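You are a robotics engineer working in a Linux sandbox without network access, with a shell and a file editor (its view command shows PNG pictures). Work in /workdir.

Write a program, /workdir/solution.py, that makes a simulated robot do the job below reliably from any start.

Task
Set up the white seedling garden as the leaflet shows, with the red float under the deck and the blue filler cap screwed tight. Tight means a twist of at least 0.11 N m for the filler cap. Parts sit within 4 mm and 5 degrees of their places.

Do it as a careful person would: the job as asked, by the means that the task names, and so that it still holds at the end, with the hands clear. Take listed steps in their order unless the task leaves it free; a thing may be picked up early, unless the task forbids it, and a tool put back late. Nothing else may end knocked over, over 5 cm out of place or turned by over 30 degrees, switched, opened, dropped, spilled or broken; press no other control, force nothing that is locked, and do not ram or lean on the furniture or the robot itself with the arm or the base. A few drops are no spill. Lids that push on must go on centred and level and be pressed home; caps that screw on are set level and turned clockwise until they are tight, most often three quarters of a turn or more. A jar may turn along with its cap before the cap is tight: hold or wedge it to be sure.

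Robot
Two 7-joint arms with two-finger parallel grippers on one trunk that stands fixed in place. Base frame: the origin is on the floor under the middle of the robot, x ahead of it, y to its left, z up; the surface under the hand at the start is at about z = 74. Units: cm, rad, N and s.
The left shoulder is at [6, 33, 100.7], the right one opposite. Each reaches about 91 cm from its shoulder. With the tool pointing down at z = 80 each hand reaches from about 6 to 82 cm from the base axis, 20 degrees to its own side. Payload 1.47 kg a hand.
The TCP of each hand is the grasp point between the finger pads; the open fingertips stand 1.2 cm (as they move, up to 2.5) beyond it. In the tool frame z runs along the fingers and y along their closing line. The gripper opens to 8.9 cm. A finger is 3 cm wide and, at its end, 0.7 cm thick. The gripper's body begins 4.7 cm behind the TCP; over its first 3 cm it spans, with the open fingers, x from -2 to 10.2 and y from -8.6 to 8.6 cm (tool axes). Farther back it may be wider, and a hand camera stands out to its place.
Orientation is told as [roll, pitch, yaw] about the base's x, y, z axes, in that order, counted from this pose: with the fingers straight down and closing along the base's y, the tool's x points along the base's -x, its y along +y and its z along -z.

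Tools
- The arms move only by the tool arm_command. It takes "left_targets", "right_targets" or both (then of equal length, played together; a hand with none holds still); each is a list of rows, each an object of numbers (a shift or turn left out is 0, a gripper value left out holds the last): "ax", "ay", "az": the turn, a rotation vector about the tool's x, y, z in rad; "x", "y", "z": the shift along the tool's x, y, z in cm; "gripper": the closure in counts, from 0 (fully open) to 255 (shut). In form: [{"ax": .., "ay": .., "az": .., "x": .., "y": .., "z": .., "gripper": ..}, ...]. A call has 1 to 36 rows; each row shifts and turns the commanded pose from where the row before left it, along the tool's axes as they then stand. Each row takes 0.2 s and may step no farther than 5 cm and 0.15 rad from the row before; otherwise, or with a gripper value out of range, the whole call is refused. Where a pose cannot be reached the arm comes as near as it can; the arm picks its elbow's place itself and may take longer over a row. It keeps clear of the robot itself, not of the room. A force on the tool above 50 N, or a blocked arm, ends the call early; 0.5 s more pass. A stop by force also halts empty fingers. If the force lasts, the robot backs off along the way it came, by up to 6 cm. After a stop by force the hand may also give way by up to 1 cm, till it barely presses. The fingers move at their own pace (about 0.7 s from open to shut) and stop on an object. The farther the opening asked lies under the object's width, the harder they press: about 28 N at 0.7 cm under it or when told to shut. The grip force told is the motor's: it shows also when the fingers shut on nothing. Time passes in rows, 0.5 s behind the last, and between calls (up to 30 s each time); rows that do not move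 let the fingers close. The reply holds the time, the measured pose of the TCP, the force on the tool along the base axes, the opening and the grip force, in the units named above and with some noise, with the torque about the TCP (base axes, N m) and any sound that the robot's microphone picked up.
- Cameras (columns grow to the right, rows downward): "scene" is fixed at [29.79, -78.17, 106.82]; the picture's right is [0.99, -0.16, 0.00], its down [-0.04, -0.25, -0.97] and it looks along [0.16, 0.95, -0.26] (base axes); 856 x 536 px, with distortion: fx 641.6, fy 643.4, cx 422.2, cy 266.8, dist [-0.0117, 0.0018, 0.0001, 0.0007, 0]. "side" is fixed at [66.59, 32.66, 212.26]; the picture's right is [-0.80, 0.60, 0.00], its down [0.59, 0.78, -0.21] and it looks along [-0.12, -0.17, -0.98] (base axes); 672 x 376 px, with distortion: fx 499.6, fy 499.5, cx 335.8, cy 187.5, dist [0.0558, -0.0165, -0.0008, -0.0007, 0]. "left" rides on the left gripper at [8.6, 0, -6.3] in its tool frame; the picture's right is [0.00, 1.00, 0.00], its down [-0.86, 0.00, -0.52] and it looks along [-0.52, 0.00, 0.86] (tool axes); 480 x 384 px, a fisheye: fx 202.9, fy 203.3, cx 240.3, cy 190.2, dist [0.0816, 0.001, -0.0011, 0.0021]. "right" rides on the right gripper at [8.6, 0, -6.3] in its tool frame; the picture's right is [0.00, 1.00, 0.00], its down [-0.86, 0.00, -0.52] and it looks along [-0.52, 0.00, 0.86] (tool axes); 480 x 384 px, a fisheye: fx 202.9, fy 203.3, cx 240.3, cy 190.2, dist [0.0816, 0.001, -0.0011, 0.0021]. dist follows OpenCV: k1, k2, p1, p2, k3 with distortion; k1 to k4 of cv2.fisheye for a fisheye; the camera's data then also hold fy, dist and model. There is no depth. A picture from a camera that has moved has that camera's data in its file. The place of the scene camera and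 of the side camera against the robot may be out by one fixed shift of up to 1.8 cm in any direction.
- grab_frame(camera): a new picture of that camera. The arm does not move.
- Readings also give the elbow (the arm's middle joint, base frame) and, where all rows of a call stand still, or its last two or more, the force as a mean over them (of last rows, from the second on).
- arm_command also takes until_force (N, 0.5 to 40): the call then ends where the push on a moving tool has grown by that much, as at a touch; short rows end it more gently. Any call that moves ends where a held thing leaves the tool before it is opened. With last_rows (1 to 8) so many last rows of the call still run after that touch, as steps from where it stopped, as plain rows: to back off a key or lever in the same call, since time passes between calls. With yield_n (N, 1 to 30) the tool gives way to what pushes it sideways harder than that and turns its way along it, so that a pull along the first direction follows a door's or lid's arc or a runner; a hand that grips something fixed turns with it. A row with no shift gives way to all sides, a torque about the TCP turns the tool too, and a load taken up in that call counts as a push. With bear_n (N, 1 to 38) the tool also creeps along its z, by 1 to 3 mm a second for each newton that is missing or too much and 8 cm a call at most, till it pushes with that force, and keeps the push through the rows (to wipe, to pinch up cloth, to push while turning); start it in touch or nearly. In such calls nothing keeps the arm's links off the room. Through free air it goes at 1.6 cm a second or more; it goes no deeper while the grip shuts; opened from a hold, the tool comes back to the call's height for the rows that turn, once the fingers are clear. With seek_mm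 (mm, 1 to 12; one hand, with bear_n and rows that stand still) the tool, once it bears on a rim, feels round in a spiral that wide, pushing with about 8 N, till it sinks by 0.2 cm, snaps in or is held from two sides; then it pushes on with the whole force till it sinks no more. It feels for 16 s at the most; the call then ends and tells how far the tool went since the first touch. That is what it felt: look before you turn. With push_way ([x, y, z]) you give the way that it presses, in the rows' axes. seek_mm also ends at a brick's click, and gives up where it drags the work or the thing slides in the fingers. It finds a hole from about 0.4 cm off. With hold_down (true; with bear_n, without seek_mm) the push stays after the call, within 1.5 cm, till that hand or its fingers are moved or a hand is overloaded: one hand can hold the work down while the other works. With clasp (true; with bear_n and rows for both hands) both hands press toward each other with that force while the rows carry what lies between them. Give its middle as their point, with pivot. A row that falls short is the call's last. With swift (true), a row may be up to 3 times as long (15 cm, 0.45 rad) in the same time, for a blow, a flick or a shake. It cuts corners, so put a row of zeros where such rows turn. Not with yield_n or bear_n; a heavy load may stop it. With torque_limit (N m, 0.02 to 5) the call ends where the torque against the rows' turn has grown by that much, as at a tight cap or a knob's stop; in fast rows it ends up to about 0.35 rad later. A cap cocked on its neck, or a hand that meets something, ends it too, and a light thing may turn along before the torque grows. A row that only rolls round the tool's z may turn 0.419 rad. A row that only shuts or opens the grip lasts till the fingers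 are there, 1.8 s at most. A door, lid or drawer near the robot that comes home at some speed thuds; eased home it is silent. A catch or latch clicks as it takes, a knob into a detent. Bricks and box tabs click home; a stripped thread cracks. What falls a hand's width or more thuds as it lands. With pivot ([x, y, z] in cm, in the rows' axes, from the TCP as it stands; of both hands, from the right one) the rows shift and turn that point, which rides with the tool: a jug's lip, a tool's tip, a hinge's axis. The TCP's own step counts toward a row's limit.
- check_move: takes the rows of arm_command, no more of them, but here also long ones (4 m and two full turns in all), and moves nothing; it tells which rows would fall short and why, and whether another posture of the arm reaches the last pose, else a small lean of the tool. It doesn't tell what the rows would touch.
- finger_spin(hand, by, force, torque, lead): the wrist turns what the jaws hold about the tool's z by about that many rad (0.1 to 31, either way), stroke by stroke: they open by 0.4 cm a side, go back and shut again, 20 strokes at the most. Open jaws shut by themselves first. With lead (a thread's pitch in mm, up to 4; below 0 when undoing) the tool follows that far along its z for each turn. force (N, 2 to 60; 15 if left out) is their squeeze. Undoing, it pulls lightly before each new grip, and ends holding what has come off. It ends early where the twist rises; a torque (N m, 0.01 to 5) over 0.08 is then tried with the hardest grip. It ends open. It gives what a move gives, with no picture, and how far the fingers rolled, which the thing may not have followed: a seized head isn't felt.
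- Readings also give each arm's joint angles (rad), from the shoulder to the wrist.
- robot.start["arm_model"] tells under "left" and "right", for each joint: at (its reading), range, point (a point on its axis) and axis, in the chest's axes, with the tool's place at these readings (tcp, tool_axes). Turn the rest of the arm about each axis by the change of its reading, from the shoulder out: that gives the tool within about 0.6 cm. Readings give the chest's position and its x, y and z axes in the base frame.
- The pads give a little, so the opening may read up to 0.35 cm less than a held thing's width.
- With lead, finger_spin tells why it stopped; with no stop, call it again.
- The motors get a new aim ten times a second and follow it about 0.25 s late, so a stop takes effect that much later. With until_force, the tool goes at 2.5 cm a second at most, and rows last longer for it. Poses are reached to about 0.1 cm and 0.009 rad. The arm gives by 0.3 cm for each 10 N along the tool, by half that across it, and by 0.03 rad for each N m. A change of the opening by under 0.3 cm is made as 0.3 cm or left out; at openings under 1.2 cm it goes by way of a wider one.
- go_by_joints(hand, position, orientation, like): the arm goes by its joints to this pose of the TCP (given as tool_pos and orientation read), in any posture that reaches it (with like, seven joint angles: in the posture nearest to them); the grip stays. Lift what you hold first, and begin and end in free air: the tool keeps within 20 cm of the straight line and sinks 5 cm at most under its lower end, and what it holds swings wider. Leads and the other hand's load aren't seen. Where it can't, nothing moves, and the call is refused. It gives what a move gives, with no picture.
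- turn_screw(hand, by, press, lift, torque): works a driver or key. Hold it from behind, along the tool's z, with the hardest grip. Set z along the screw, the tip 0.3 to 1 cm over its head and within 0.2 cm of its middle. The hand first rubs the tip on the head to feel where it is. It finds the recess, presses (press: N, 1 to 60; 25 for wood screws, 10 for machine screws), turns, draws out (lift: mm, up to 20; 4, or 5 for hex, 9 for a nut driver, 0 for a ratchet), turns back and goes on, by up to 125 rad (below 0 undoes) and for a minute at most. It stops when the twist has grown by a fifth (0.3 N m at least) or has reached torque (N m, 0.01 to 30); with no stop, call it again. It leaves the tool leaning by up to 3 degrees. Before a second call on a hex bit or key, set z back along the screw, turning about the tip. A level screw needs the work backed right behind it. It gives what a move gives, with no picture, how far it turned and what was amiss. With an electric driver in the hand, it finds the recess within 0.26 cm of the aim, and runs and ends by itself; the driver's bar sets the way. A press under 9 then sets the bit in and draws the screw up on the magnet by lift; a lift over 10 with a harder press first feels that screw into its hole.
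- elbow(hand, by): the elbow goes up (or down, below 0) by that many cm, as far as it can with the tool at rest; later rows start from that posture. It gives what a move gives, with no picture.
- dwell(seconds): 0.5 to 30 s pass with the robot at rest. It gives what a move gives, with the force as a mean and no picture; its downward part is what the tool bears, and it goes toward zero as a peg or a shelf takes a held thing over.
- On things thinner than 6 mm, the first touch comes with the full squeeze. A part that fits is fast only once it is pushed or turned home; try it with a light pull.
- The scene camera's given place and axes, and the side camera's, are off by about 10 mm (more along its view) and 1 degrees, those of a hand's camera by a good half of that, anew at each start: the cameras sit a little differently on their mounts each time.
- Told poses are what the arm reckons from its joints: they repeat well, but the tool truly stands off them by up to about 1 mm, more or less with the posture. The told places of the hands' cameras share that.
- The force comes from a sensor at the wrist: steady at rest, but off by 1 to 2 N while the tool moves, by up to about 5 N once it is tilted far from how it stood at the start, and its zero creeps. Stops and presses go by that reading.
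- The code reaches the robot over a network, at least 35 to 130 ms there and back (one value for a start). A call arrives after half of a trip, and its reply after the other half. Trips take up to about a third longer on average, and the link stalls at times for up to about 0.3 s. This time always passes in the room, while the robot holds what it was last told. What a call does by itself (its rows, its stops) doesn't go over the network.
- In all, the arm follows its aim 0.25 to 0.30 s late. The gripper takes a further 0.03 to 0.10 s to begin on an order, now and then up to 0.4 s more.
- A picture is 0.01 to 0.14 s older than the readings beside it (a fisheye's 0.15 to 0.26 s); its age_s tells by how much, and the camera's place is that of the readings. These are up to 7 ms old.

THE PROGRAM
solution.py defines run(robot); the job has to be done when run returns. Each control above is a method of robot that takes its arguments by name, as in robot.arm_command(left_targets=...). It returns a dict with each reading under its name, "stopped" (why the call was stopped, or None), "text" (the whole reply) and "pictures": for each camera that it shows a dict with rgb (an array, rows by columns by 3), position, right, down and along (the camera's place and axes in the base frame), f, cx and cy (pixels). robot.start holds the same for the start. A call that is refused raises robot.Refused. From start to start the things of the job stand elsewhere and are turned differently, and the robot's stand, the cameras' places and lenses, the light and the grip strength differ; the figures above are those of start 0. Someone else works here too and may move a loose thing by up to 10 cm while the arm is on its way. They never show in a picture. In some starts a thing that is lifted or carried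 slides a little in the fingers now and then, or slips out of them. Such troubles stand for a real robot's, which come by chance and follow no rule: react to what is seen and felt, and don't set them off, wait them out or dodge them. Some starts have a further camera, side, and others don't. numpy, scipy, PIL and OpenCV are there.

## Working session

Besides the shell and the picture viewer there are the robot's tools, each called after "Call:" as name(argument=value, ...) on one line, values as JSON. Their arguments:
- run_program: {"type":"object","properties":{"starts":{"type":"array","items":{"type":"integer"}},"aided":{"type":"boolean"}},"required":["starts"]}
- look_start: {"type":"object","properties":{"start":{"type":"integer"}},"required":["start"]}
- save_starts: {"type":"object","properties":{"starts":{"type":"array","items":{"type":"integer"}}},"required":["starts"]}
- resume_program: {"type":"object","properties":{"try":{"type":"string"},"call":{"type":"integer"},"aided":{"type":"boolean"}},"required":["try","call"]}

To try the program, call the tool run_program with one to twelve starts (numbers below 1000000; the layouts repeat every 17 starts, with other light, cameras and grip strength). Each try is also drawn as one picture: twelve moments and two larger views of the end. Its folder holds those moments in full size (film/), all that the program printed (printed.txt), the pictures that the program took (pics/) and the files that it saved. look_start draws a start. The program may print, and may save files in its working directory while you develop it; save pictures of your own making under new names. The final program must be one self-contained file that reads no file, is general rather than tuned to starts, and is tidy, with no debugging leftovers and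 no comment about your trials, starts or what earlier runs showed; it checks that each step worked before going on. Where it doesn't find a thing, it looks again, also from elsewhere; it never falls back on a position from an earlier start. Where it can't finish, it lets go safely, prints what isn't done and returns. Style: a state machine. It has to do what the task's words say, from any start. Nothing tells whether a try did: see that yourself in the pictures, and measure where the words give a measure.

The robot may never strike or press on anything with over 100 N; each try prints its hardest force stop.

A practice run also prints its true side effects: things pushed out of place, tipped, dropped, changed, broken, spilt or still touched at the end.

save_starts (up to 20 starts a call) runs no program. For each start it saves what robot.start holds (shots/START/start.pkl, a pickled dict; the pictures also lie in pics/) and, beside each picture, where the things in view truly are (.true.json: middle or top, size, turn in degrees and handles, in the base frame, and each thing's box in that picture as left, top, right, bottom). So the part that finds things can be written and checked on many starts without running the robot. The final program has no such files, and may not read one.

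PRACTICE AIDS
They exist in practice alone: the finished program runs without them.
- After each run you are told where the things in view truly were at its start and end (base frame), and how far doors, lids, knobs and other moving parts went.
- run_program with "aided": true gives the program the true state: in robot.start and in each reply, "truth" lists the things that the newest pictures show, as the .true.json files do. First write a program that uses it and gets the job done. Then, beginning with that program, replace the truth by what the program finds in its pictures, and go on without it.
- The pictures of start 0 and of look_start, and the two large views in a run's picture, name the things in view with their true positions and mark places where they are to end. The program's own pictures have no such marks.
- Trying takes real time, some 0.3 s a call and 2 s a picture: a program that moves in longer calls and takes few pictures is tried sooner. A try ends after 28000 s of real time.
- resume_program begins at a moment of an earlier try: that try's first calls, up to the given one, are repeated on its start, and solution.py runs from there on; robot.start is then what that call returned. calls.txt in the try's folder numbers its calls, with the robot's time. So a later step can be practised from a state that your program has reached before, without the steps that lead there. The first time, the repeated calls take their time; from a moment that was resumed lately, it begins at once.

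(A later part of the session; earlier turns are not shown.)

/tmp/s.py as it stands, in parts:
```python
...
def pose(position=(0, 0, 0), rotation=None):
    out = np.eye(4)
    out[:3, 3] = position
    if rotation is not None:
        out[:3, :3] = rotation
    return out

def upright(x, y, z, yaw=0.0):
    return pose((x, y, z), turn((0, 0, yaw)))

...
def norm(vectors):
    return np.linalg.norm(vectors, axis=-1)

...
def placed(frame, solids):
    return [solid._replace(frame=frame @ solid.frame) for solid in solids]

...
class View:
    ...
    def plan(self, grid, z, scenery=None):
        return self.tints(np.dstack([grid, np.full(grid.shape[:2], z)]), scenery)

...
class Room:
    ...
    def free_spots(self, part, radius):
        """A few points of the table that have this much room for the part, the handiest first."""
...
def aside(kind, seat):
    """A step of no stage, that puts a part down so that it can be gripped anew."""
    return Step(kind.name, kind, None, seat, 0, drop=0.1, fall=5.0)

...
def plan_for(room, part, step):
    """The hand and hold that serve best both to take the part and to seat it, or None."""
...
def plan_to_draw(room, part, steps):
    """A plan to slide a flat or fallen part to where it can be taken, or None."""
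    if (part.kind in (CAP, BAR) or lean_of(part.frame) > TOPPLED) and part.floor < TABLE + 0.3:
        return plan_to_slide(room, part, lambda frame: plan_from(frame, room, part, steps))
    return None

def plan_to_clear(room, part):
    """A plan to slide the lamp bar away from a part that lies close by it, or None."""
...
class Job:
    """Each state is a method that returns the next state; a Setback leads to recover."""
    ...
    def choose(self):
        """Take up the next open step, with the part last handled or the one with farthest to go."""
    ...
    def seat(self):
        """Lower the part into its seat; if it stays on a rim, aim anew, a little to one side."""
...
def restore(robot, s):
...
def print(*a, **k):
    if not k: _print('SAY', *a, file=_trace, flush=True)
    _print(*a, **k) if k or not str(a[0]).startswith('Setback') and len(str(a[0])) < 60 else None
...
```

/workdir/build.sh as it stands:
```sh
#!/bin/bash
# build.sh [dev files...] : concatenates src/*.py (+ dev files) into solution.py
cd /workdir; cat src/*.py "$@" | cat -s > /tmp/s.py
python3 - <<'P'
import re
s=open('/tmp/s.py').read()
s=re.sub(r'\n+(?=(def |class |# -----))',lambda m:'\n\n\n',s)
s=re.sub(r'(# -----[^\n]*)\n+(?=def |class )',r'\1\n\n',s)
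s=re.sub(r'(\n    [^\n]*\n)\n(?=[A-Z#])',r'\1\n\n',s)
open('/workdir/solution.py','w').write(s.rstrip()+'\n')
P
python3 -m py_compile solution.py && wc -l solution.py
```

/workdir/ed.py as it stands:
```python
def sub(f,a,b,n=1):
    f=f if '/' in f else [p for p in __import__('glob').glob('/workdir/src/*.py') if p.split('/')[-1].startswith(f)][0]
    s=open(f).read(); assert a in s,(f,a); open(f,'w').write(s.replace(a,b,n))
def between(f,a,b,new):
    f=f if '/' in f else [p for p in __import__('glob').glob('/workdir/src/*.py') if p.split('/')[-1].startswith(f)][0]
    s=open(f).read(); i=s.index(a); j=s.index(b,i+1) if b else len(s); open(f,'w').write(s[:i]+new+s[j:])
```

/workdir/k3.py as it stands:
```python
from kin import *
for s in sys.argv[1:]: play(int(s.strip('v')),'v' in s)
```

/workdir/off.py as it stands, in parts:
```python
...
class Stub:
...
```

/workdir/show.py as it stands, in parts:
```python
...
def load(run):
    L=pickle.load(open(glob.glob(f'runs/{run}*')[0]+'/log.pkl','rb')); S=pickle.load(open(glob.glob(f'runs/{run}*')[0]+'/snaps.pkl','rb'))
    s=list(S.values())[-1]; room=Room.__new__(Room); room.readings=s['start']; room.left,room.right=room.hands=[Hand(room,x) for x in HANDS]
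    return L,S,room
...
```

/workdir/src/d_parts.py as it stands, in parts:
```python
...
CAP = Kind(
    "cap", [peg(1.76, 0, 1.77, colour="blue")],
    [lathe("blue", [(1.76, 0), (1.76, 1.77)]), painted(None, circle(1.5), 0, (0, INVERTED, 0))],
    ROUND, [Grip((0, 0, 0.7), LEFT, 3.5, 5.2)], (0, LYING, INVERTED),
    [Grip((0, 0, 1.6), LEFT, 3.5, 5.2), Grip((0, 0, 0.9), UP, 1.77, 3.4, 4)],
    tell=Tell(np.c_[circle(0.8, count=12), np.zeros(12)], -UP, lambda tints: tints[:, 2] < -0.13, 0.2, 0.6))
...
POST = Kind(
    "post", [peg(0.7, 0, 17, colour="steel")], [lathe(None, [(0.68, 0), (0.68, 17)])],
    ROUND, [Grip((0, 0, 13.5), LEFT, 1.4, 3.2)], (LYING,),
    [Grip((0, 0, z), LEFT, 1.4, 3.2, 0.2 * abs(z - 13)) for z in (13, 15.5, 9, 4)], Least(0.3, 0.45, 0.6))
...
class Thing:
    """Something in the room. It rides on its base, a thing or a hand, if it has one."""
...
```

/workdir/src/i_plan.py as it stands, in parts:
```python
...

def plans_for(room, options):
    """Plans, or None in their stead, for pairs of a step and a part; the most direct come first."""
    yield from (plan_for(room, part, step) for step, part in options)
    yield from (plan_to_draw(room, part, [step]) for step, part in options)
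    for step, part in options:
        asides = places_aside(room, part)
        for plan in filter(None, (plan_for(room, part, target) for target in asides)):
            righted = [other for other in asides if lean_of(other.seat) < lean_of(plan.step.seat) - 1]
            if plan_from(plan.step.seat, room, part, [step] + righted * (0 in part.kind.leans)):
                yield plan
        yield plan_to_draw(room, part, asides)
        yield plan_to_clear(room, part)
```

Call:
run_program(starts=[238,255,253], aided=true)

```text
start 238: the program ran to its end; ended at 370 s after 224 calls; force stops 0; side effects: none; picture: runs/048_start238/film.png
truly, at the start (base frame, cm): garden tank middle [57.1, -2.5, 77.5], turned 82.0 degrees; level float middle [35.6, -22.7, 78.1], turned -84.0 degrees; garden deck middle [33.3, -1.2, 75.1], turned -85.0 degrees; net cup middle [55.5, 36.4, 76.5], turned -81.0 degrees; seedling plug middle [31.8, 20.7, 76.6], turned -78.0 degrees; clear dome middle [39.5, 22.6, 76.3], turned 67.0 degrees; kale marker middle [47.8, -28.1, 77.5], turned -93.0 degrees; net cup middle [49.4, 26.0, 76.5], turned 179.0 degrees; seedling plug middle [62.0, 40.7, 76.6], turned 84.0 degrees; clear dome middle [62.8, 34.4, 76.3], turned 95.0 degrees; basil marker middle [52.8, -28.4, 77.5], turned -93.0 degrees; net cup middle [57.2, 26.1, 76.5], turned -52.0 degrees; seedling plug middle [71.7, 27.9, 76.6], turned 22.0 degrees; clear dome middle [59.0, 48.3, 76.3], turned 87.0 degrees; chard marker middle [42.9, -27.9, 77.5], turned -93.0 degrees; lamp post middle [59.6, -26.0, 83.5], turned -93.0 degrees
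truly, at the end (base frame, cm): garden tank middle [56.9, -2.6, 77.5], turned 81.0 degrees; level float middle [53.7, -14.6, 78.7], turned -139.0 degrees; garden deck middle [56.9, -2.6, 81.1], turned 80.0 degrees; net cup middle [55.5, 36.4, 76.5], turned -81.0 degrees; seedling plug middle [31.8, 20.7, 76.6], turned -78.0 degrees; clear dome middle [39.5, 22.6, 76.3], turned 67.0 degrees; kale marker middle [47.8, -28.1, 77.5], turned -93.0 degrees; net cup middle [49.4, 26.0, 76.5], turned 179.0 degrees; seedling plug middle [62.0, 40.7, 76.6], turned 84.0 degrees; clear dome middle [62.8, 34.4, 76.3], turned 95.0 degrees; basil marker middle [52.8, -28.4, 77.5], turned -93.0 degrees; net cup middle [57.2, 26.1, 76.5], turned -52.0 degrees; seedling plug middle [71.7, 27.9, 76.6], turned 22.0 degrees; clear dome middle [59.0, 48.3, 76.3], turned 87.0 degrees; chard marker middle [42.9, -27.9, 77.5], turned -93.0 degrees; lamp post middle [59.6, -26.0, 83.5], turned -93.0 degrees

start 255: the program ran to its end; ended at 384 s after 236 calls; force stops 0; side effects: none; picture: runs/048_start255/film.png
truly, at the start (base frame, cm): garden tank middle [57.1, -2.5, 77.5], turned 82.0 degrees; level float middle [35.6, -22.7, 78.1], turned -84.0 degrees; garden deck middle [33.3, -1.2, 75.1], turned -85.0 degrees; net cup middle [55.5, 36.4, 76.5], turned -81.0 degrees; seedling plug middle [31.8, 20.7, 76.6], turned -78.0 degrees; clear dome middle [39.5, 22.6, 76.3], turned 67.0 degrees; kale marker middle [47.8, -28.1, 77.5], turned -93.0 degrees; net cup middle [49.4, 26.0, 76.5], turned 179.0 degrees; seedling plug middle [62.0, 40.7, 76.6], turned 84.0 degrees; clear dome middle [62.8, 34.4, 76.3], turned 95.0 degrees; basil marker middle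 [52.8, -28.4, 77.5], turned -93.0 degrees; net cup middle [57.2, 26.1, 76.5], turned -52.0 degrees; seedling plug middle [71.7, 27.9, 76.6], turned 22.0 degrees; clear dome middle [59.0, 48.3, 76.3], turned 87.0 degrees; chard marker middle [42.9, -27.9, 77.5], turned -93.0 degrees; lamp post middle [59.6, -26.0, 83.5], turned -93.0 degrees
truly, at the end (base frame, cm): garden tank middle [57.1, -2.5, 77.5], turned 81.0 degrees; level float middle [54.2, -14.3, 78.7], turned -138.0 degrees; garden deck middle [57.1, -2.5, 81.1], turned 81.0 degrees; net cup middle [55.5, 36.4, 76.5], turned -81.0 degrees; seedling plug middle [31.8, 20.7, 76.6], turned -78.0 degrees; clear dome middle [39.5, 22.6, 76.3], turned 67.0 degrees; kale marker middle [47.8, -28.1, 77.5], turned -93.0 degrees; net cup middle [49.4, 26.0, 76.5], turned 179.0 degrees; seedling plug middle [62.0, 40.7, 76.6], turned 84.0 degrees; clear dome middle [62.8, 34.4, 76.3], turned 95.0 degrees; basil marker middle [52.8, -28.4, 77.5], turned -93.0 degrees; net cup middle [57.2, 26.1, 76.5], turned -52.0 degrees; seedling plug middle [71.7, 27.9, 76.6], turned 22.0 degrees; clear dome middle [59.0, 48.3, 76.3], turned 87.0 degrees; chard marker middle [42.9, -27.9, 77.5], turned -93.0 degrees; lamp post middle [59.6, -26.0, 83.5], turned -93.0 degrees

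start 253: the program ran to its end; ended at 366 s after 226 calls; force stops 0; side effects: none; picture: runs/048_start253/film.png
truly, at the start (base frame, cm): garden tank middle [68.0, -7.9, 77.5], turned -87.0 degrees; level float middle [81.9, -31.0, 78.1], turned 82.0 degrees; garden deck middle [43.3, -13.3, 75.1], turned -90.0 degrees; net cup middle [69.3, 16.5, 76.5], turned 159.0 degrees; seedling plug middle [62.7, 34.3, 76.6], turned 91.0 degrees; clear dome middle [47.7, 23.5, 76.3], turned -73.0 degrees; kale marker middle [57.2, -32.5, 77.5], turned -90.0 degrees; net cup middle [57.6, 22.9, 76.5], turned -21.0 degrees; seedling plug middle [45.5, 35.1, 76.6], turned 1.0 degrees; clear dome middle [69.1, 27.4, 76.3], turned -146.0 degrees; basil marker middle [62.2, -32.4, 77.5], turned -90.0 degrees; net cup middle [39.8, 26.1, 76.5], turned 99.0 degrees; seedling plug middle [82.6, 36.1, 76.6], turned 90.0 degrees; clear dome middle [43.3, 44.5, 76.3], turned -72.0 degrees; chard marker middle [52.2, -32.5, 77.5], turned -90.0 degrees; lamp post middle [68.8, -29.7, 83.5], turned -90.0 degrees
truly, at the end (base frame, cm): garden tank middle [68.1, -7.9, 77.5], turned -87.0 degrees; level float middle [68.6, 4.3, 78.7], turned 85.0 degrees; garden deck middle [68.1, -7.9, 81.1], turned -87.0 degrees; net cup middle [69.3, 16.5, 76.5], turned 159.0 degrees; seedling plug middle [62.7, 34.3, 76.6], turned 91.0 degrees; clear dome middle [47.7, 23.5, 76.3], turned -73.0 degrees; kale marker middle [57.2, -32.5, 77.5], turned -90.0 degrees; net cup middle [57.6, 22.9, 76.5], turned -21.0 degrees; seedling plug middle [45.5, 35.1, 76.6], turned 1.0 degrees; clear dome middle [69.1, 27.4, 76.3], turned -146.0 degrees; basil marker middle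 [62.2, -32.4, 77.5], turned -90.0 degrees; net cup middle [39.8, 26.1, 76.5], turned 99.0 degrees; seedling plug middle [82.6, 36.1, 76.6], turned 90.0 degrees; clear dome middle [43.3, 44.5, 76.3], turned -72.0 degrees; chard marker middle [52.2, -32.5, 77.5], turned -90.0 degrees; lamp post middle [68.8, -29.7, 83.5], turned -90.0 degrees
```

```bash
cd /workdir && ./sum.py 048; grep -l "leant\|hardest" runs/048_*/trace.txt; for s in 238 253 255; do echo == $s; sed -n '/APPROACH t=.* deck/,/RELEASE/p' runs/048_start$s/trace.txt | sed -n '/CARRY/,$p' | grep -v "go \|pic \|best" | cut -c1-150 | head -34;  awk '/TIGHTEN/{f=1} /RELEASE/{if(f){exit}} f' runs/048_start$s/trace.txt | grep -c torque_limit; done
```

```text
== 048_start238
  106 AIM p29 deck right tilt 0.00: fit deck 0.27 59 d [-0.01 -0.08 0.05 -1.77 1.81 0.33] e [0.9 -0.1 -0.1]
  106 AIM p29 deck right tilt 0.00: SAY Setback: the deck seems to have slid in the fingers
  109 EXAMINE deck right tilt 0.00
== 048_start253
  108 AIM p29 deck right tilt 0.00: SAY Setback: the deck seems to have slid in the fingers
  111 EXAMINE deck right tilt 0.00
== 048_start255
  106 AIM p29 deck right tilt 0.00: fit deck 0.22 42 d [0.05 -0.04 0.11 -0.2 1.41 0.12] e [0.8 -0. 0.1]
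  106 AIM p29 deck right tilt 0.00: SAY Setback: the deck seems to have slid in the fingers
  109 EXAMINE deck right tilt 0.00
  deck right tilt 0.00: 2 tries
== 238
[101] CARRY t=162
[106] AIM t=170
    fit deck 0.27 59 d [-0.01 -0.08  0.05 -1.77  1.81  0.33] e [ 0.9 -0.1 -0.1]
SAY Setback: the deck seems to have slid in the fingers
[108] RECOVER t=171
  arm {'until_force': 8} [57.77,9.74,92.45] m[ 0.05  0.06 -0.03] F [0.0,0.4,-0.8] T [0.1,-0.01,-0.01] w 2.72 g 25.6 el -17.7 2.5s 
[109] EXAMINE t=173
    fit deck 0.50 488 d [-0.13 -0.14  0.1  -2.38  6.01  2.49] e [ 0.3 -0.1 -0.2]
    fit tank 0.76 684 d [ 0.07  0.2  -0.    0.    0.   -0.16] e [-0.2 -0.   0. ]
[122] CARRY t=191
[123] AIM t=202
    fit deck 0.73 154 d [-0.02 -0.06 -0.08  0.1   0.91  0.91] e [ 0.1 -0.1  0. ]
  arm {'until_force': 4.0} [57.3,9.99,87.18] m[-0.06  0.09  0.02] F [0.0,0.3,-0.9] T [0.12,0.02,-0.01] w 2.72 g 25.9 el -17.61 2.1s 
    fit deck 0.71 297 d [-0.03 -0.06 -0.09  0.17  0.81  0.99] e [ 0.1 -0.2  0.1]
  arm {'until_force': 4.0} [57.31,9.96,87.19] m[-0.05  0.06  0.04] F [-0.2,0.4,-0.9] T [0.1,-0.01,-0.01] w 2.72 g 25.6 el -17.61 1.9s 
[129] SEAT t=209
  arm {'until_force': 4.0} [57.36,9.95,84.55] m[0.   0.05 1.2 ] F [-0.1,-1.4,-0.4] T [0.13,-0.02,0.01] w 2.72 g 26.0 el -17.31 3.9s stopped in row 16d
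  arm {'bear_n': 6} [57.55,9.88,84.07] m[ 0.19 -0.07 -0.48] F [1.6,-1.7,0.9] T [0.1,-0.05,0.15] w 2.72 g 26.1 el -17.21 2.3s 
  arm  [57.5,9.88,84.0] m[-0.05  0.   -0.07] F [1.4,-2.2,0.7] T [0.11,-0.03,0.15] w 2.72 g 25.8 el -17.2 0.8s 
[132] RELEASE t=216 off [-0.01 -0.18  0.3  -0.16  0.21  0.15]
5
== 253
[103] CARRY t=162
[108] AIM t=168
    fit deck 0.62 130 d [ 0.01 -0.05 -0.09 -2.59  5.49  1.68] e [-0.  -0.1 -0. ]
SAY Setback: the deck seems to have slid in the fingers
[110] RECOVER t=169
  arm {'until_force': 8} [69.94,-20.08,92.46] m[0.01 0.   0.04] F [0.0,-0.2,-1.3] T [-0.14,0.0,-0.01] w 2.72 g 27.7 el -28.71 2.4s 
[111] EXAMINE t=171
    fit deck 0.56 668 d [-0.11 -0.1   0.02 -1.79  6.    2.74] e [0.1 0.  0.1]
    fit tank 0.85 732 d [-0.08  0.02 -0.    0.    0.   -0.07] e [0.1 0.  0. ]
[123] CARRY t=188
[124] AIM t=199
    fit deck 0.71 148 d [-0.07  0.05  0.01 -0.03 -0.04  0.37] e [ 0.1 -0.   0. ]
  arm {'until_force': 4.0} [70.13,-19.99,87.2] m[ 0.05 -0.    0.05] F [0.2,-0.4,-1.5] T [-0.11,-0.02,0.01] w 2.72 g 27.9 el -28.5 2.3s 
    fit deck 0.69 282 d [-0.08  0.05  0.01  0.05 -0.19  0.4 ] e [ 0. -0. -0.]
  arm {'until_force': 4.0} [70.11,-19.96,87.1] m[ 0.02  0.02 -0.05] F [-0.1,0.0,-1.6] T [-0.17,-0.06,0.0] w 2.72 g 28.1 el -28.51 1.8s 
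[130] SEAT t=206
  arm {'until_force': 4.0} [70.13,-20.04,83.7] m[ 0.04 -0.06  0.35] F [-0.3,-0.3,0.6] T [0.06,0.04,0.0] w 2.72 g 27.9 el -28.49 4.6s stopped in row 19
  arm {'bear_n': 6} [70.15,-20.04,83.7] m[0.02 0.   0.  ] F [-2.0,-0.5,4.8] T [-0.09,0.01,0.09] w 2.72 g 27.9 el -28.49 2.2s 
  arm  [70.15,-20.04,83.7] m[0. 0. 0.] F [-0.2,-0.1,0.4] T [-0.18,-0.06,0.11] w 2.72 g 28.2 el -28.49 0.8s 
[133] RELEASE t=213 off [ 0.07  0.   -0.05  0.14  0.    0.29]
5
== 255
[101] CARRY t=162
[106] AIM t=170
    fit deck 0.22 42 d [ 0.05 -0.04  0.11 -0.2   1.41  0.12] e [ 0.8 -0.   0.1]
SAY Setback: the deck seems to have slid in the fingers
[108] RECOVER t=171
  arm {'until_force': 8} [57.62,9.72,92.51] m[ 0.   -0.02  0.01] F [-0.2,-0.1,-1.1] T [0.17,-0.03,-0.03] w 2.72 g 27.1 el -17.79 2.5s 
[109] EXAMINE t=173
    fit deck 0.50 464 d [-0.07 -0.18  0.03 -2.64  6.23  1.94] e [ 0.2 -0.1 -0.2]
    fit tank 0.74 658 d [-0.09 -0.13  0.    0.    0.   -0.37] e [ 0.  -0.1  0. ]
[122] CARRY t=192
[123] AIM t=202
    fit deck 0.73 139 d [-0.01  0.01 -0.05  0.42  0.87  1.26] e [-0.1 -0.1  0. ]
  arm {'until_force': 4.0} [57.67,9.75,87.07] m[-0.   -0.03 -0.04] F [-0.2,0.0,-1.0] T [0.17,0.0,-0.01] w 2.72 g 28.0 el -17.6 2.2s 
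    fit deck 0.71 267 d [-0.04  0.02 -0.02  0.56  0.77  1.5 ] e [ 0. -0. -0.]
  arm {'until_force': 4.0} [57.64,9.78,87.12] m[ 0.    0.02 -0.02] F [-0.3,-0.1,-1.3] T [0.17,-0.01,-0.01] w 2.72 g 27.5 el -17.7 2.1s 
[129] SEAT t=208
  arm {'until_force': 4.0} [57.73,9.79,84.15] m[0.09 0.03 0.81] F [0.0,0.4,0.5] T [0.06,-0.02,-0.01] w 2.72 g 27.5 el -17.3 4.2s stopped in row 18d): 
  arm {'bear_n': 6} [57.75,9.84,84.14] m[ 0.02  0.05 -0.01] F [0.6,0.2,4.9] T [-0.03,0.06,-0.02] w 2.72 g 28.4 el -17.3 2.3s 
  arm  [57.74,9.86,84.13] m[-0.01  0.02 -0.01] F [-0.3,-0.1,1.9] T [0.15,-0.07,0.02] w 2.72 g 27.9 el -17.3 0.9s 
  arm  [57.72,9.83,88.9] m[-0.02 -0.03 -0.02] F [-0.2,0.0,-1.4] T [0.15,0.0,-0.03] w 2.72 g 27.4 el -17.99 2.7s 
[133] AIM t=218
    fit deck 0.71 131 d [ 0.14  0.04 -0.06  1.55 -3.96  1.31] e [-0.1 -0.1  0. ]
  arm {'until_force': 4.0} [57.77,9.94,87.1] m[-0.07  0.03 -0.  ] F [-0.3,0.0,-1.6] T [0.16,-0.02,-0.02] w 2.72 g 28.2 el -17.6 2.3s 
    fit deck 0.71 262 d [ 0.11  0.06 -0.04  1.68 -4.14  1.5 ] e [-0.  -0.1  0.1]
  arm {'until_force': 4.0} [57.77,9.91,87.07] m[-0.04  0.03 -0.06] F [-0.2,-0.1,-1.5] T [0.17,-0.01,-0.02] w 2.72 g 28.0 el -17.6 1.9s 
[139] SEAT t=225
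  arm {'until_force': 4.0} [57.73,9.82,84.64] m[-0.08 -0.06  1.31] F [-0.2,0.1,-0.7] T [0.02,0.04,-0.02] w 2.72 g 28.1 el -17.51 3.7s stopped in row 1
  arm {'bear_n': 6} [57.72,9.79,83.8] m[-0.01 -0.03 -0.84] F [-1.6,-0.7,1.9] T [0.11,0.01,0.16] w 2.72 g 28.1 el -17.51 2.3s 
  arm  [57.72,9.79,83.79] m[ 0.    0.   -0.01] F [-0.9,-0.4,0.3] T [0.15,-0.05,0.03] w 2.72 g 27.8 el -17.6 0.9s 
[142] RELEASE t=232 off [ 0.07  0.07 -0.02  0.08 -0.37  0.07]
5
```

```bash
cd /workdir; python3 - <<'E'
from ed import *
sub('i','''def plans_for(room, options):''','''def plans_to_unblock(room, part, step):
    """Plans to stand a post elsewhere, if it is the posts that keep the arms from a part."""
    things = room.things
    posts = [thing for thing in things if thing.kind is POST and thing not in (part, *room.placed.values())]
    room.things = [thing for thing in things if thing not in posts]
    helps = posts and (plan_for(room, part, step) or plan_to_draw(room, part, [step]))
    room.things = things
    for post in sorted(posts, key=lambda post: norm(post.middle - part.middle)) if helps else []:
        for spot in room.free_spots(post, 3):
            yield plan_for(room, post, aside(POST, pose(spot)))


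def plans_for(room, options):''')
sub('i','''        yield plan_to_clear(room, part)
''','''        yield plan_to_clear(room, part)
        yield from plans_to_unblock(room, part, step)
''')
sub('i','for spot in room.free_spots(post, 3):\n            yield plan_for(room, post, aside(POST, pose(spot)))','for point in room.free_spots(post, 3):\n            yield plan_for(room, post, aside(POST, pose(point)))')
E
export BEHIND=1; (python3 k3.py 100 101v > k0.txt &) ; python3 k3.py 146 137 > k1.txt; sleep 15; cut -c1-300 k0.txt k1.txt
```

```text
100 OK  strokes 5 ['aside post'] wall 49 tank [71 -8]-88 deck [48 -3]-89 bar [57 -6]91 rack [ 62 -36]-80 cap [ 89 -29] float [ 49 -35] 83s
approach post right [ 77.  -27.5] 0.69 []
approach float right [ 82.3 -25.4] 0.52 ['aside post']
approach deck right [49.3 -5.6] -0.30 ['aside post']
approach filler cap right [ 52.4 -24.4] 0.30 ['aside post']
approach net cup at the cap's end left [47.7 33.4] 0.45 ['aside post']
approach net cup in the middle left [74.4 37.6] 0.30 ['aside post']
approach net cup at the float's end left [43.9 17.1] 0.15 ['aside post']
approach plug at the cap's end left [45.2 49.2] 0.45 ['aside post']
approach plug in the middle left [86.4 39.9] 0.45 ['aside post']
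approach plug at the float's end left [47.6 22.9] 0.15 ['aside post']
approach dome at the cap's end left [51.3 40.4] 0.45 ['aside post']
approach dome in the middle left [84.4 28.4] 0.38 ['aside post']
approach dome at the float's end left [81.7 21.6] 0.30 ['aside post']
approach green marker right [ 65.1 -25.8] 0.30 ['aside post']
approach purple marker right [ 70.1 -25.4] -0.15 ['aside post']
approach yellow marker right [ 60.1 -26.1] 0.00 ['aside post']
approach post at the cap's end left [61. 31.] 0.78 ['aside post']
approach post at the float's end right [ 76.6 -22.3] 0.60 ['aside post']
approach lamp bar left [60.   2.3] 0.52 ['aside post']
101 OK  strokes 7 ['aside post'] wall 60 tank [74  0]-83 deck [49 -6]-92 bar [60  2]89 rack [ 65 -26]-86 cap [ 52 -24] float [ 82 -25] 40s
146 OK  strokes 7 ['aside post'] wall 55 tank [72 -4]-95 deck [48 -3]-88 bar [58 -5]90 rack [ 60 -34]-82 cap [ 89 -30] float [ 50 -24] 116s
137 OK  strokes 5 ['aside post'] wall 49 tank [ 72 -11]-90 deck [ 48 -10]88 bar [60 -8]91 rack [ 65 -38]-84 cap [ 53 -41] float [ 83 -37] 33s
```

```bash
cd /workdir && ./build.sh dev/log.py; ./sum.py 044 207 | cut -c1-150
```

```text
2345 solution.py
== 044_start207
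  133 DRAW cap right tilt 0.45 DRAW
  133 DRAW p34 cap right tilt 0.45 DRAW: SAY Setback: the fingers didn't come down on the cap
  137 SEAR p38 cap right tilt 0.45 DRAW: PIN cap True [91.38 -32.2 74.88] lean 3.14
  158 CHOO p38 cap right tilt 0.45 DRAW: SAY No hand has a way to take the cap from where it seems to be.
  158 SEAR p43 cap right tilt 0.45 DRAW: PIN cap False [82.88 32.56 75.76] lean 1.57
  158 SEAR p46 cap right tilt 0.45 DRAW: PIN cap False [72.68 0.32 82.16] lean 1.57
  158 SEAR p52 cap right tilt 0.45 DRAW: PIN cap False [62.72 -6.23 75.76] lean 1.57
  158 SEAR p55 cap right tilt 0.45 DRAW: PIN cap False [55.5 -44.4 74.88] lean 3.14
  158 SEAR p61 cap right tilt 0.45 DRAW: PIN cap False [60.77 -18.88 75.76] lean 1.57
  158 SEAR p62 cap right tilt 0.45 DRAW: PIN cap False [82.06 -69.7 74.89] lean 0.00
  158 SEAR p68 cap right tilt 0.45 DRAW: PIN cap False [64.01 3.48 75.76] lean 1.57
  158 SEAR p71 cap right tilt 0.45 DRAW: PIN cap False [69.42 9.44 75.76] lean 1.57
  158 SEAR p78 cap right tilt 0.45 DRAW: PIN cap False [64.43 6.04 82.16] lean 1.57
  158 SEAR p81 cap right tilt 0.45 DRAW: PIN cap False [70.73 -45.27 75.76] lean 1.57
  158 SEAR p87 cap right tilt 0.45 DRAW: PIN cap False [61.71 -9.19 76.14] lean 1.25
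  158 SEAR p88 cap right tilt 0.45 DRAW: PIN cap True [91.34 -32.24 74.88] lean 3.14
  321 CHOO p88 cap right tilt 0.45 DRAW: SAY No hand has a way to take the cap from where it seems to be.
  321 SEAR p93 cap right tilt 0.45 DRAW: PIN cap False [83.71 32.81 75.76] lean 1.57
  321 SEAR p96 cap right tilt 0.45 DRAW: PIN cap False [72.61 0.48 82.16] lean 1.57
  321 SEAR p102 cap right tilt 0.45 DRAW: PIN cap False [62.71 -6.09 75.76] lean 1.57
  321 SEAR p105 cap right tilt 0.45 DRAW: PIN cap False [62.13 -10.16 75.76] lean 1.57
  321 SEAR p111 cap right tilt 0.45 DRAW: PIN cap False [63.2 -3.32 75.76] lean 1.57
  321 SEAR p112 cap right tilt 0.45 DRAW: PIN cap False [77.87 -65.88 82.16] lean 1.57
  321 SEAR p118 cap right tilt 0.45 DRAW: PIN cap False [63.65 2.31 75.56] lean 1.32
  321 SEAR p121 cap right tilt 0.45 DRAW: PIN cap False [56.72 -44.19 75.76] lean 1.57
  321 SEAR p127 cap right tilt 0.45 DRAW: PIN cap False [70.66 -45.59 75.76] lean 1.57
  321 SEAR p130 cap right tilt 0.45 DRAW: PIN cap False [69. -20.03 80.33] lean 2.99
  321 SEAR p136 cap right tilt 0.45 DRAW: PIN cap False [62.2 -17.41 74.89] lean 0.00
  321 SEAR p139 cap right tilt 0.45 DRAW: PIN cap False [65.32 -22.47 75.76] lean 1.57
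  321 SEAR p146 cap right tilt 0.45 DRAW: PIN cap False [68.81 -16.81 81.29] lean 0.00
  321 SEAR p147 cap right tilt 0.45 DRAW: PIN cap False [91.42 -32.19 74.88] lean 3.14
  321 SEAR p147 cap right tilt 0.45 DRAW: SAY The cap is nowhere to be seen.
  515 FINI p147 cap right tilt 0.45 DRAW: SAY Not done: filler cap, net cup at the float's end, net cup in the middle, net cup at the cap's end, plug 
```

Call:
run_program(starts=[207,71], aided=true)

```text
start 207: the program ran to its end; ended at 1117 s after 772 calls; force stops 0; side effects: none; picture: runs/049_start207/film.png
truly, at the start (base frame, cm): garden tank middle [67.4, -6.4, 77.5], turned -98.0 degrees; level float middle [43.9, -24.7, 78.1], turned 142.0 degrees; garden deck middle [42.6, -2.8, 75.1], turned -91.0 degrees; net cup middle [46.6, 18.3, 76.5], turned -80.0 degrees; seedling plug middle [47.7, 30.0, 76.6], turned -159.0 degrees; clear dome middle [44.0, 41.7, 76.3], turned 122.0 degrees; kale marker middle [56.0, -34.5, 77.5], turned -92.0 degrees; net cup middle [40.0, 29.0, 76.5], turned 166.0 degrees; seedling plug middle [62.2, 30.2, 76.6], turned -37.0 degrees; clear dome middle [55.5, 45.7, 76.3], turned -114.0 degrees; basil marker middle [61.0, -34.6, 77.5], turned -92.0 degrees; net cup middle [64.7, 20.0, 76.5], turned -91.0 degrees; seedling plug middle [75.8, 25.6, 76.6], turned 69.0 degrees; clear dome middle [82.6, 34.4, 76.3], turned 125.0 degrees; chard marker middle [51.0, -34.4, 77.5], turned -92.0 degrees; lamp post middle [67.6, -32.1, 83.5], turned -92.0 degrees
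truly, at the end (base frame, cm): garden tank middle [67.0, -6.0, 77.5], turned -99.0 degrees; level float middle [70.2, 5.8, 78.7], turned 87.0 degrees; garden deck middle [67.0, -6.0, 81.1], turned -99.0 degrees; net cup middle [68.3, -6.2, 79.2], turned -161.0 degrees; seedling plug middle [67.1, -12.9, 79.7], turned -91.0 degrees; clear dome middle [68.3, -6.2, 83.1], turned 7.0 degrees; kale marker middle [64.3, 1.3, 83.0], turned -99.0 degrees; net cup middle [67.1, -12.9, 79.2], turned 8.0 degrees; seedling plug middle [68.4, -6.2, 79.7], turned 11.0 degrees; clear dome middle [67.1, -12.9, 83.1], turned 158.0 degrees; basil marker middle [63.2, -5.4, 83.0], turned -99.0 degrees; net cup middle [69.2, 0.4, 79.2], turned -109.0 degrees; seedling plug middle [69.2, 0.3, 79.7], turned 79.0 degrees; clear dome middle [69.2, 0.4, 83.1], turned 71.0 degrees; chard marker middle [62.2, -12.1, 83.0], turned -99.0 degrees; lamp post middle [64.4, -22.1, 85.5], turned -84.0 degrees
The garden is set up.

start 71: the program ran to its end; ended at 1078 s after 742 calls; force stops 0; side effects: none; picture: runs/049_start71/film.png
truly, at the start (base frame, cm): garden tank middle [67.4, -6.4, 77.5], turned -98.0 degrees; level float middle [43.9, -24.7, 78.1], turned 142.0 degrees; garden deck middle [42.6, -2.8, 75.1], turned -91.0 degrees; net cup middle [46.6, 18.3, 76.5], turned -80.0 degrees; seedling plug middle [47.7, 30.0, 76.6], turned -159.0 degrees; clear dome middle [44.0, 41.7, 76.3], turned 122.0 degrees; kale marker middle [56.0, -34.5, 77.5], turned -92.0 degrees; net cup middle [40.0, 29.0, 76.5], turned 166.0 degrees; seedling plug middle [62.2, 30.2, 76.6], turned -37.0 degrees; clear dome middle [55.5, 45.7, 76.3], turned -114.0 degrees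; basil marker middle [61.0, -34.6, 77.5], turned -92.0 degrees; net cup middle [64.7, 20.0, 76.5], turned -91.0 degrees; seedling plug middle [75.8, 25.6, 76.6], turned 69.0 degrees; clear dome middle [82.6, 34.4, 76.3], turned 125.0 degrees; chard marker middle [51.0, -34.4, 77.5], turned -92.0 degrees; lamp post middle [67.6, -32.1, 83.5], turned -92.0 degrees
truly, at the end (base frame, cm): garden tank middle [67.3, -6.3, 77.5], turned -99.0 degrees; level float middle [70.3, 5.5, 78.7], turned 89.0 degrees; garden deck middle [67.4, -6.3, 81.1], turned -99.0 degrees; net cup middle [68.6, -6.5, 79.2], turned -160.0 degrees; seedling plug middle [67.5, -13.1, 79.7], turned -70.0 degrees; clear dome middle [68.5, -6.4, 83.1], turned -68.0 degrees; kale marker middle [64.7, 1.0, 83.0], turned -99.0 degrees; net cup middle [67.5, -13.1, 79.2], turned 29.0 degrees; seedling plug middle [68.6, -6.5, 79.7], turned 26.0 degrees; clear dome middle [67.4, -13.0, 83.1], turned 89.0 degrees; basil marker middle [63.7, -5.7, 83.0], turned -99.0 degrees; net cup middle [69.7, 0.2, 79.2], turned -115.0 degrees; seedling plug middle [69.6, 0.2, 79.7], turned 66.0 degrees; clear dome middle [69.7, 0.2, 83.1], turned 71.0 degrees; chard marker middle [62.6, -12.5, 83.0], turned -99.0 degrees; lamp post middle [64.9, -22.4, 85.5], turned -84.0 degrees
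The garden is set up.
```

```bash
cd /workdir; ./sum.py 049 | cut -c1-150; grep -l "leant\|hardest" runs/049_*/trace.txt; grep APPROACH runs/049_start207/trace.txt | head -6; grep APPROACH runs/049_start71/trace.txt | head -6
```

```text
== 049_start71
  131 DRAW cap right tilt 0.45 DRAW
  244 CHEC p49 net cup cap left tilt 0.38: DOUBT net cup 1
  346 CHEC p71 plug cap left tilt 0.30: DOUBT plug 1
  741 FINI p151 lamp bar right tilt 0.00: SAY The garden is set up.
== 049_start207
  132 DRAW cap right tilt 0.45 DRAW
  243 CHEC p49 net cup cap left tilt 0.38: DOUBT net cup 1
  345 CHEC p71 plug cap left tilt 0.30: DOUBT plug 1
  422 GRAS p89 dome cap left tilt 0.30: SAY Setback: the dome isn't where it was
  427 SEAR p95 dome cap left tilt 0.30: PIN dome True [57.09 36.05 76.25] lean 0.00 e [-0.1 -0. 0.]
  771 FINI p159 lamp bar right tilt 0.00: SAY The garden is set up.
[46] APPROACH t=69 float [ 43.68 -24.71] right tilt 0.30
[83] APPROACH t=126 deck [42.54 -2.74] right tilt 0.15
[127] APPROACH t=182 cap [ 85.22 -32.43] right tilt 0.45 DRAW
[138] APPROACH t=205 filler cap [ 81.39 -32.12] right tilt 0.30
[213] APPROACH t=331 net cup at the cap's end [40.05 28.92] left tilt 0.38
[252] APPROACH t=386 net cup in the middle [46.63 18.28] left tilt 0.30
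[46] APPROACH t=75 float [ 43.77 -24.72] right tilt 0.30
[83] APPROACH t=136 deck [42.54 -2.73] right tilt 0.15
[127] APPROACH t=195 cap [ 85.29 -32.29] right tilt 0.45 DRAW
[137] APPROACH t=216 filler cap [ 81.29 -32.17] right tilt 0.30
[214] APPROACH t=347 net cup at the cap's end [39.98 28.97] left tilt 0.38
[253] APPROACH t=403 net cup in the middle [46.57 18.33] left tilt 0.30
```

```bash
cd /workdir && cat resume.py; cat > k4.py <<'E'
from show import *
Thing.false_alarms=0; Job.patience=0
L,S,room=load('044_start207'); job=restore(Stub(),S[158,'choose']); room=job.room
cap=next(t for t in room.things if t.kind is CAP); cap.frame=upright(91.4,-32.2,74)
t=time.time(); r=job.choose(); print(r.__name__,job.part.name,job.plan and job.plan.slide, job.step and job.step.seat[:3,3],time.time()-t)
E
python3 k4.py
```

```text
"""resume.py RUN CALL [STATE] -> dev/resume.py holding that snapshot"""
import sys,pickle,zlib,base64,glob
S=pickle.load(open(glob.glob(f'runs/{sys.argv[1]}*')[0]+'/snaps.pkl','rb'))
k=[k for k in S if k[0]==int(sys.argv[2]) and (len(sys.argv)<4 or k[1]==sys.argv[3])][0]
open('dev/resume.py','w').write(f"RESUME = {base64.b64encode(zlib.compress(pickle.dumps((k,S[k]))))!r}\n"); print(k)Traceback (most recent call last):
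  File "/workdir/k4.py", line 4, in <module>
    cap=next(t for t in room.things if t.kind is CAP); cap.frame=upright(91.4,-32.2,74)
StopIteration
```

```bash
cd /workdir && cat > k4.py <<'E'
from show import *
Thing.false_alarms=0; Job.patience=0
L,S,room=load('044_start207'); job=restore(Stub(),S[137,'search']); room=job.room
cap=next(iter(room.missing)); del room.missing[cap]; room.things.append(cap); cap.frame=upright(91.4,-32.2,74)
t=time.time(); r=job.choose(); print(r.__name__,job.part.name,job.plan and job.plan.slide, job.step and job.step.seat[:3,3],time.time()-t)
E
python3 k4.py
```

```text
approach post None [45.  1. 74.] 57.582881450653076
```

```bash
cd /workdir && python3 resume.py 044_start207 137 search && cat > dev/x.py <<'E'
Thing.false_alarms = 0; Job.patience = 0
E
./build.sh dev/log.py dev/resume.py dev/x.py
```

```text
(137, 'search')
2347 solution.py
```

Call:
resume_program(try="044_start207", call=137, aided=true)

```text
start 207: the program ran to its end; ended at 1333 s after 725 calls; force stops 0; side effects: none; picture: runs/050_start207/film.png
truly, at the start (base frame, cm): garden tank middle [67.4, -6.4, 77.5], turned -98.0 degrees; level float middle [43.9, -24.7, 78.1], turned 142.0 degrees; garden deck middle [42.6, -2.8, 75.1], turned -91.0 degrees; net cup middle [46.6, 18.3, 76.5], turned -80.0 degrees; seedling plug middle [47.7, 30.0, 76.6], turned -159.0 degrees; clear dome middle [44.0, 41.7, 76.3], turned 122.0 degrees; kale marker middle [56.0, -34.5, 77.5], turned -92.0 degrees; net cup middle [40.0, 29.0, 76.5], turned 166.0 degrees; seedling plug middle [62.2, 30.2, 76.6], turned -37.0 degrees; clear dome middle [55.5, 45.7, 76.3], turned -114.0 degrees; basil marker middle [61.0, -34.6, 77.5], turned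 -92.0 degrees; net cup middle [64.7, 20.0, 76.5], turned -91.0 degrees; seedling plug middle [75.8, 25.6, 76.6], turned 69.0 degrees; clear dome middle [82.6, 34.4, 76.3], turned 125.0 degrees; chard marker middle [51.0, -34.4, 77.5], turned -92.0 degrees; lamp post middle [67.6, -32.1, 83.5], turned -92.0 degrees
truly, at the end (base frame, cm): garden tank middle [67.4, -6.4, 77.5], turned -98.0 degrees; level float middle [70.2, 5.6, 78.7], turned 89.0 degrees; garden deck middle [67.4, -6.3, 81.1], turned -98.0 degrees; net cup middle [68.5, -6.4, 79.2], turned -68.0 degrees; seedling plug middle [67.7, -13.3, 79.7], turned -92.0 degrees; clear dome middle [68.5, -6.4, 83.1], turned -68.0 degrees; kale marker middle [64.6, 0.9, 83.0], turned -98.0 degrees; net cup middle [67.7, -13.2, 79.2], turned 6.0 degrees; seedling plug middle [68.6, -6.4, 79.7], turned -71.0 degrees; clear dome middle [67.7, -13.2, 83.1], turned 89.0 degrees; basil marker middle [63.7, -5.8, 83.0], turned -98.0 degrees; net cup middle [69.6, 0.2, 79.2], turned -128.0 degrees; seedling plug middle [69.6, 0.2, 79.7], turned 37.0 degrees; clear dome middle [69.6, 0.2, 83.1], turned 72.0 degrees; chard marker middle [62.7, -12.5, 83.0], turned -98.0 degrees; lamp post middle [65.0, -22.5, 85.5], turned -70.0 degrees
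The garden is set up.
```

```bash
cd /workdir; ./sum.py 050 | cut -c1-150; grep -l "leant\|hardest" runs/050_*/trace.txt; grep APPROACH runs/050_start207/trace.txt | cut -c1-110
```

```text
== 050_start207
  137 SEAR p3 : PIN cap True [91.36 -32.18 74.89] lean 0.00
  177 PUT_DOWN post right tilt 0.00 ASIDE
  182 SEAR p12 post right tilt 0.00 ASIDE: PIN post True [44.84 1.09 82.5] lean 0.00 e [-0.1 0.1 0.]
  222 PUT_DOWN post right tilt 0.00 ASIDE
  227 SEAR p21 post right tilt 0.00 ASIDE: PIN post True [44.97 -6.8 82.5] lean 0.00
  252 DRAW cap right tilt 0.90 DRAW
  401 CHEC p43 net cup middle left tilt 0.30: DOUBT net cup 1
  861 FINI p137 lamp bar right tilt 0.00: SAY The garden is set up.
[158] APPROACH t=254 post [ 67.6  -32.15] right tilt 0.00 ASIDE
[204] APPROACH t=357 post [ 67.51 -37.48] right tilt 0.00 ASIDE
[246] APPROACH t=453 cap [ 91.36 -32.18] right tilt 0.90 DRAW
[258] APPROACH t=484 filler cap [ 81.53 -32.26] right tilt 0.30
[341] APPROACH t=623 net cup at the cap's end [40.   28.93] left tilt 0.38
[373] APPROACH t=667 net cup in the middle [46.59 18.28] left tilt 0.30
[410] APPROACH t=720 net cup at the float's end [64.6  19.94] left tilt 0.15
[445] APPROACH t=769 plug at the cap's end [47.7  30.05] left tilt 0.30
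[476] APPROACH t=810 plug in the middle [62.24 30.09] left tilt 0.30
[506] APPROACH t=851 plug at the float's end [75.8  25.44] left tilt 0.15
[541] APPROACH t=896 dome at the cap's end [55.39 45.61] left tilt 0.30
[574] APPROACH t=944 dome in the middle [43.95 41.57] left tilt 0.30
[607] APPROACH t=1002 dome at the float's end [82.53 34.25] left tilt 0.30
[645] APPROACH t=1057 green marker [ 55.89 -34.52] right tilt 0.00
[678] APPROACH t=1099 purple marker [ 60.83 -34.62] right tilt 0.00
[709] APPROACH t=1133 yellow marker [ 50.85 -34.31] right tilt 0.00
[746] APPROACH t=1176 post at the cap's end [44.84  1.09] right tilt 0.00
[777] APPROACH t=1214 post at the float's end [44.97 -6.8 ] left tilt 0.15
[815] APPROACH t=1269 lamp bar [54.59 -4.04] right tilt 0.00
```

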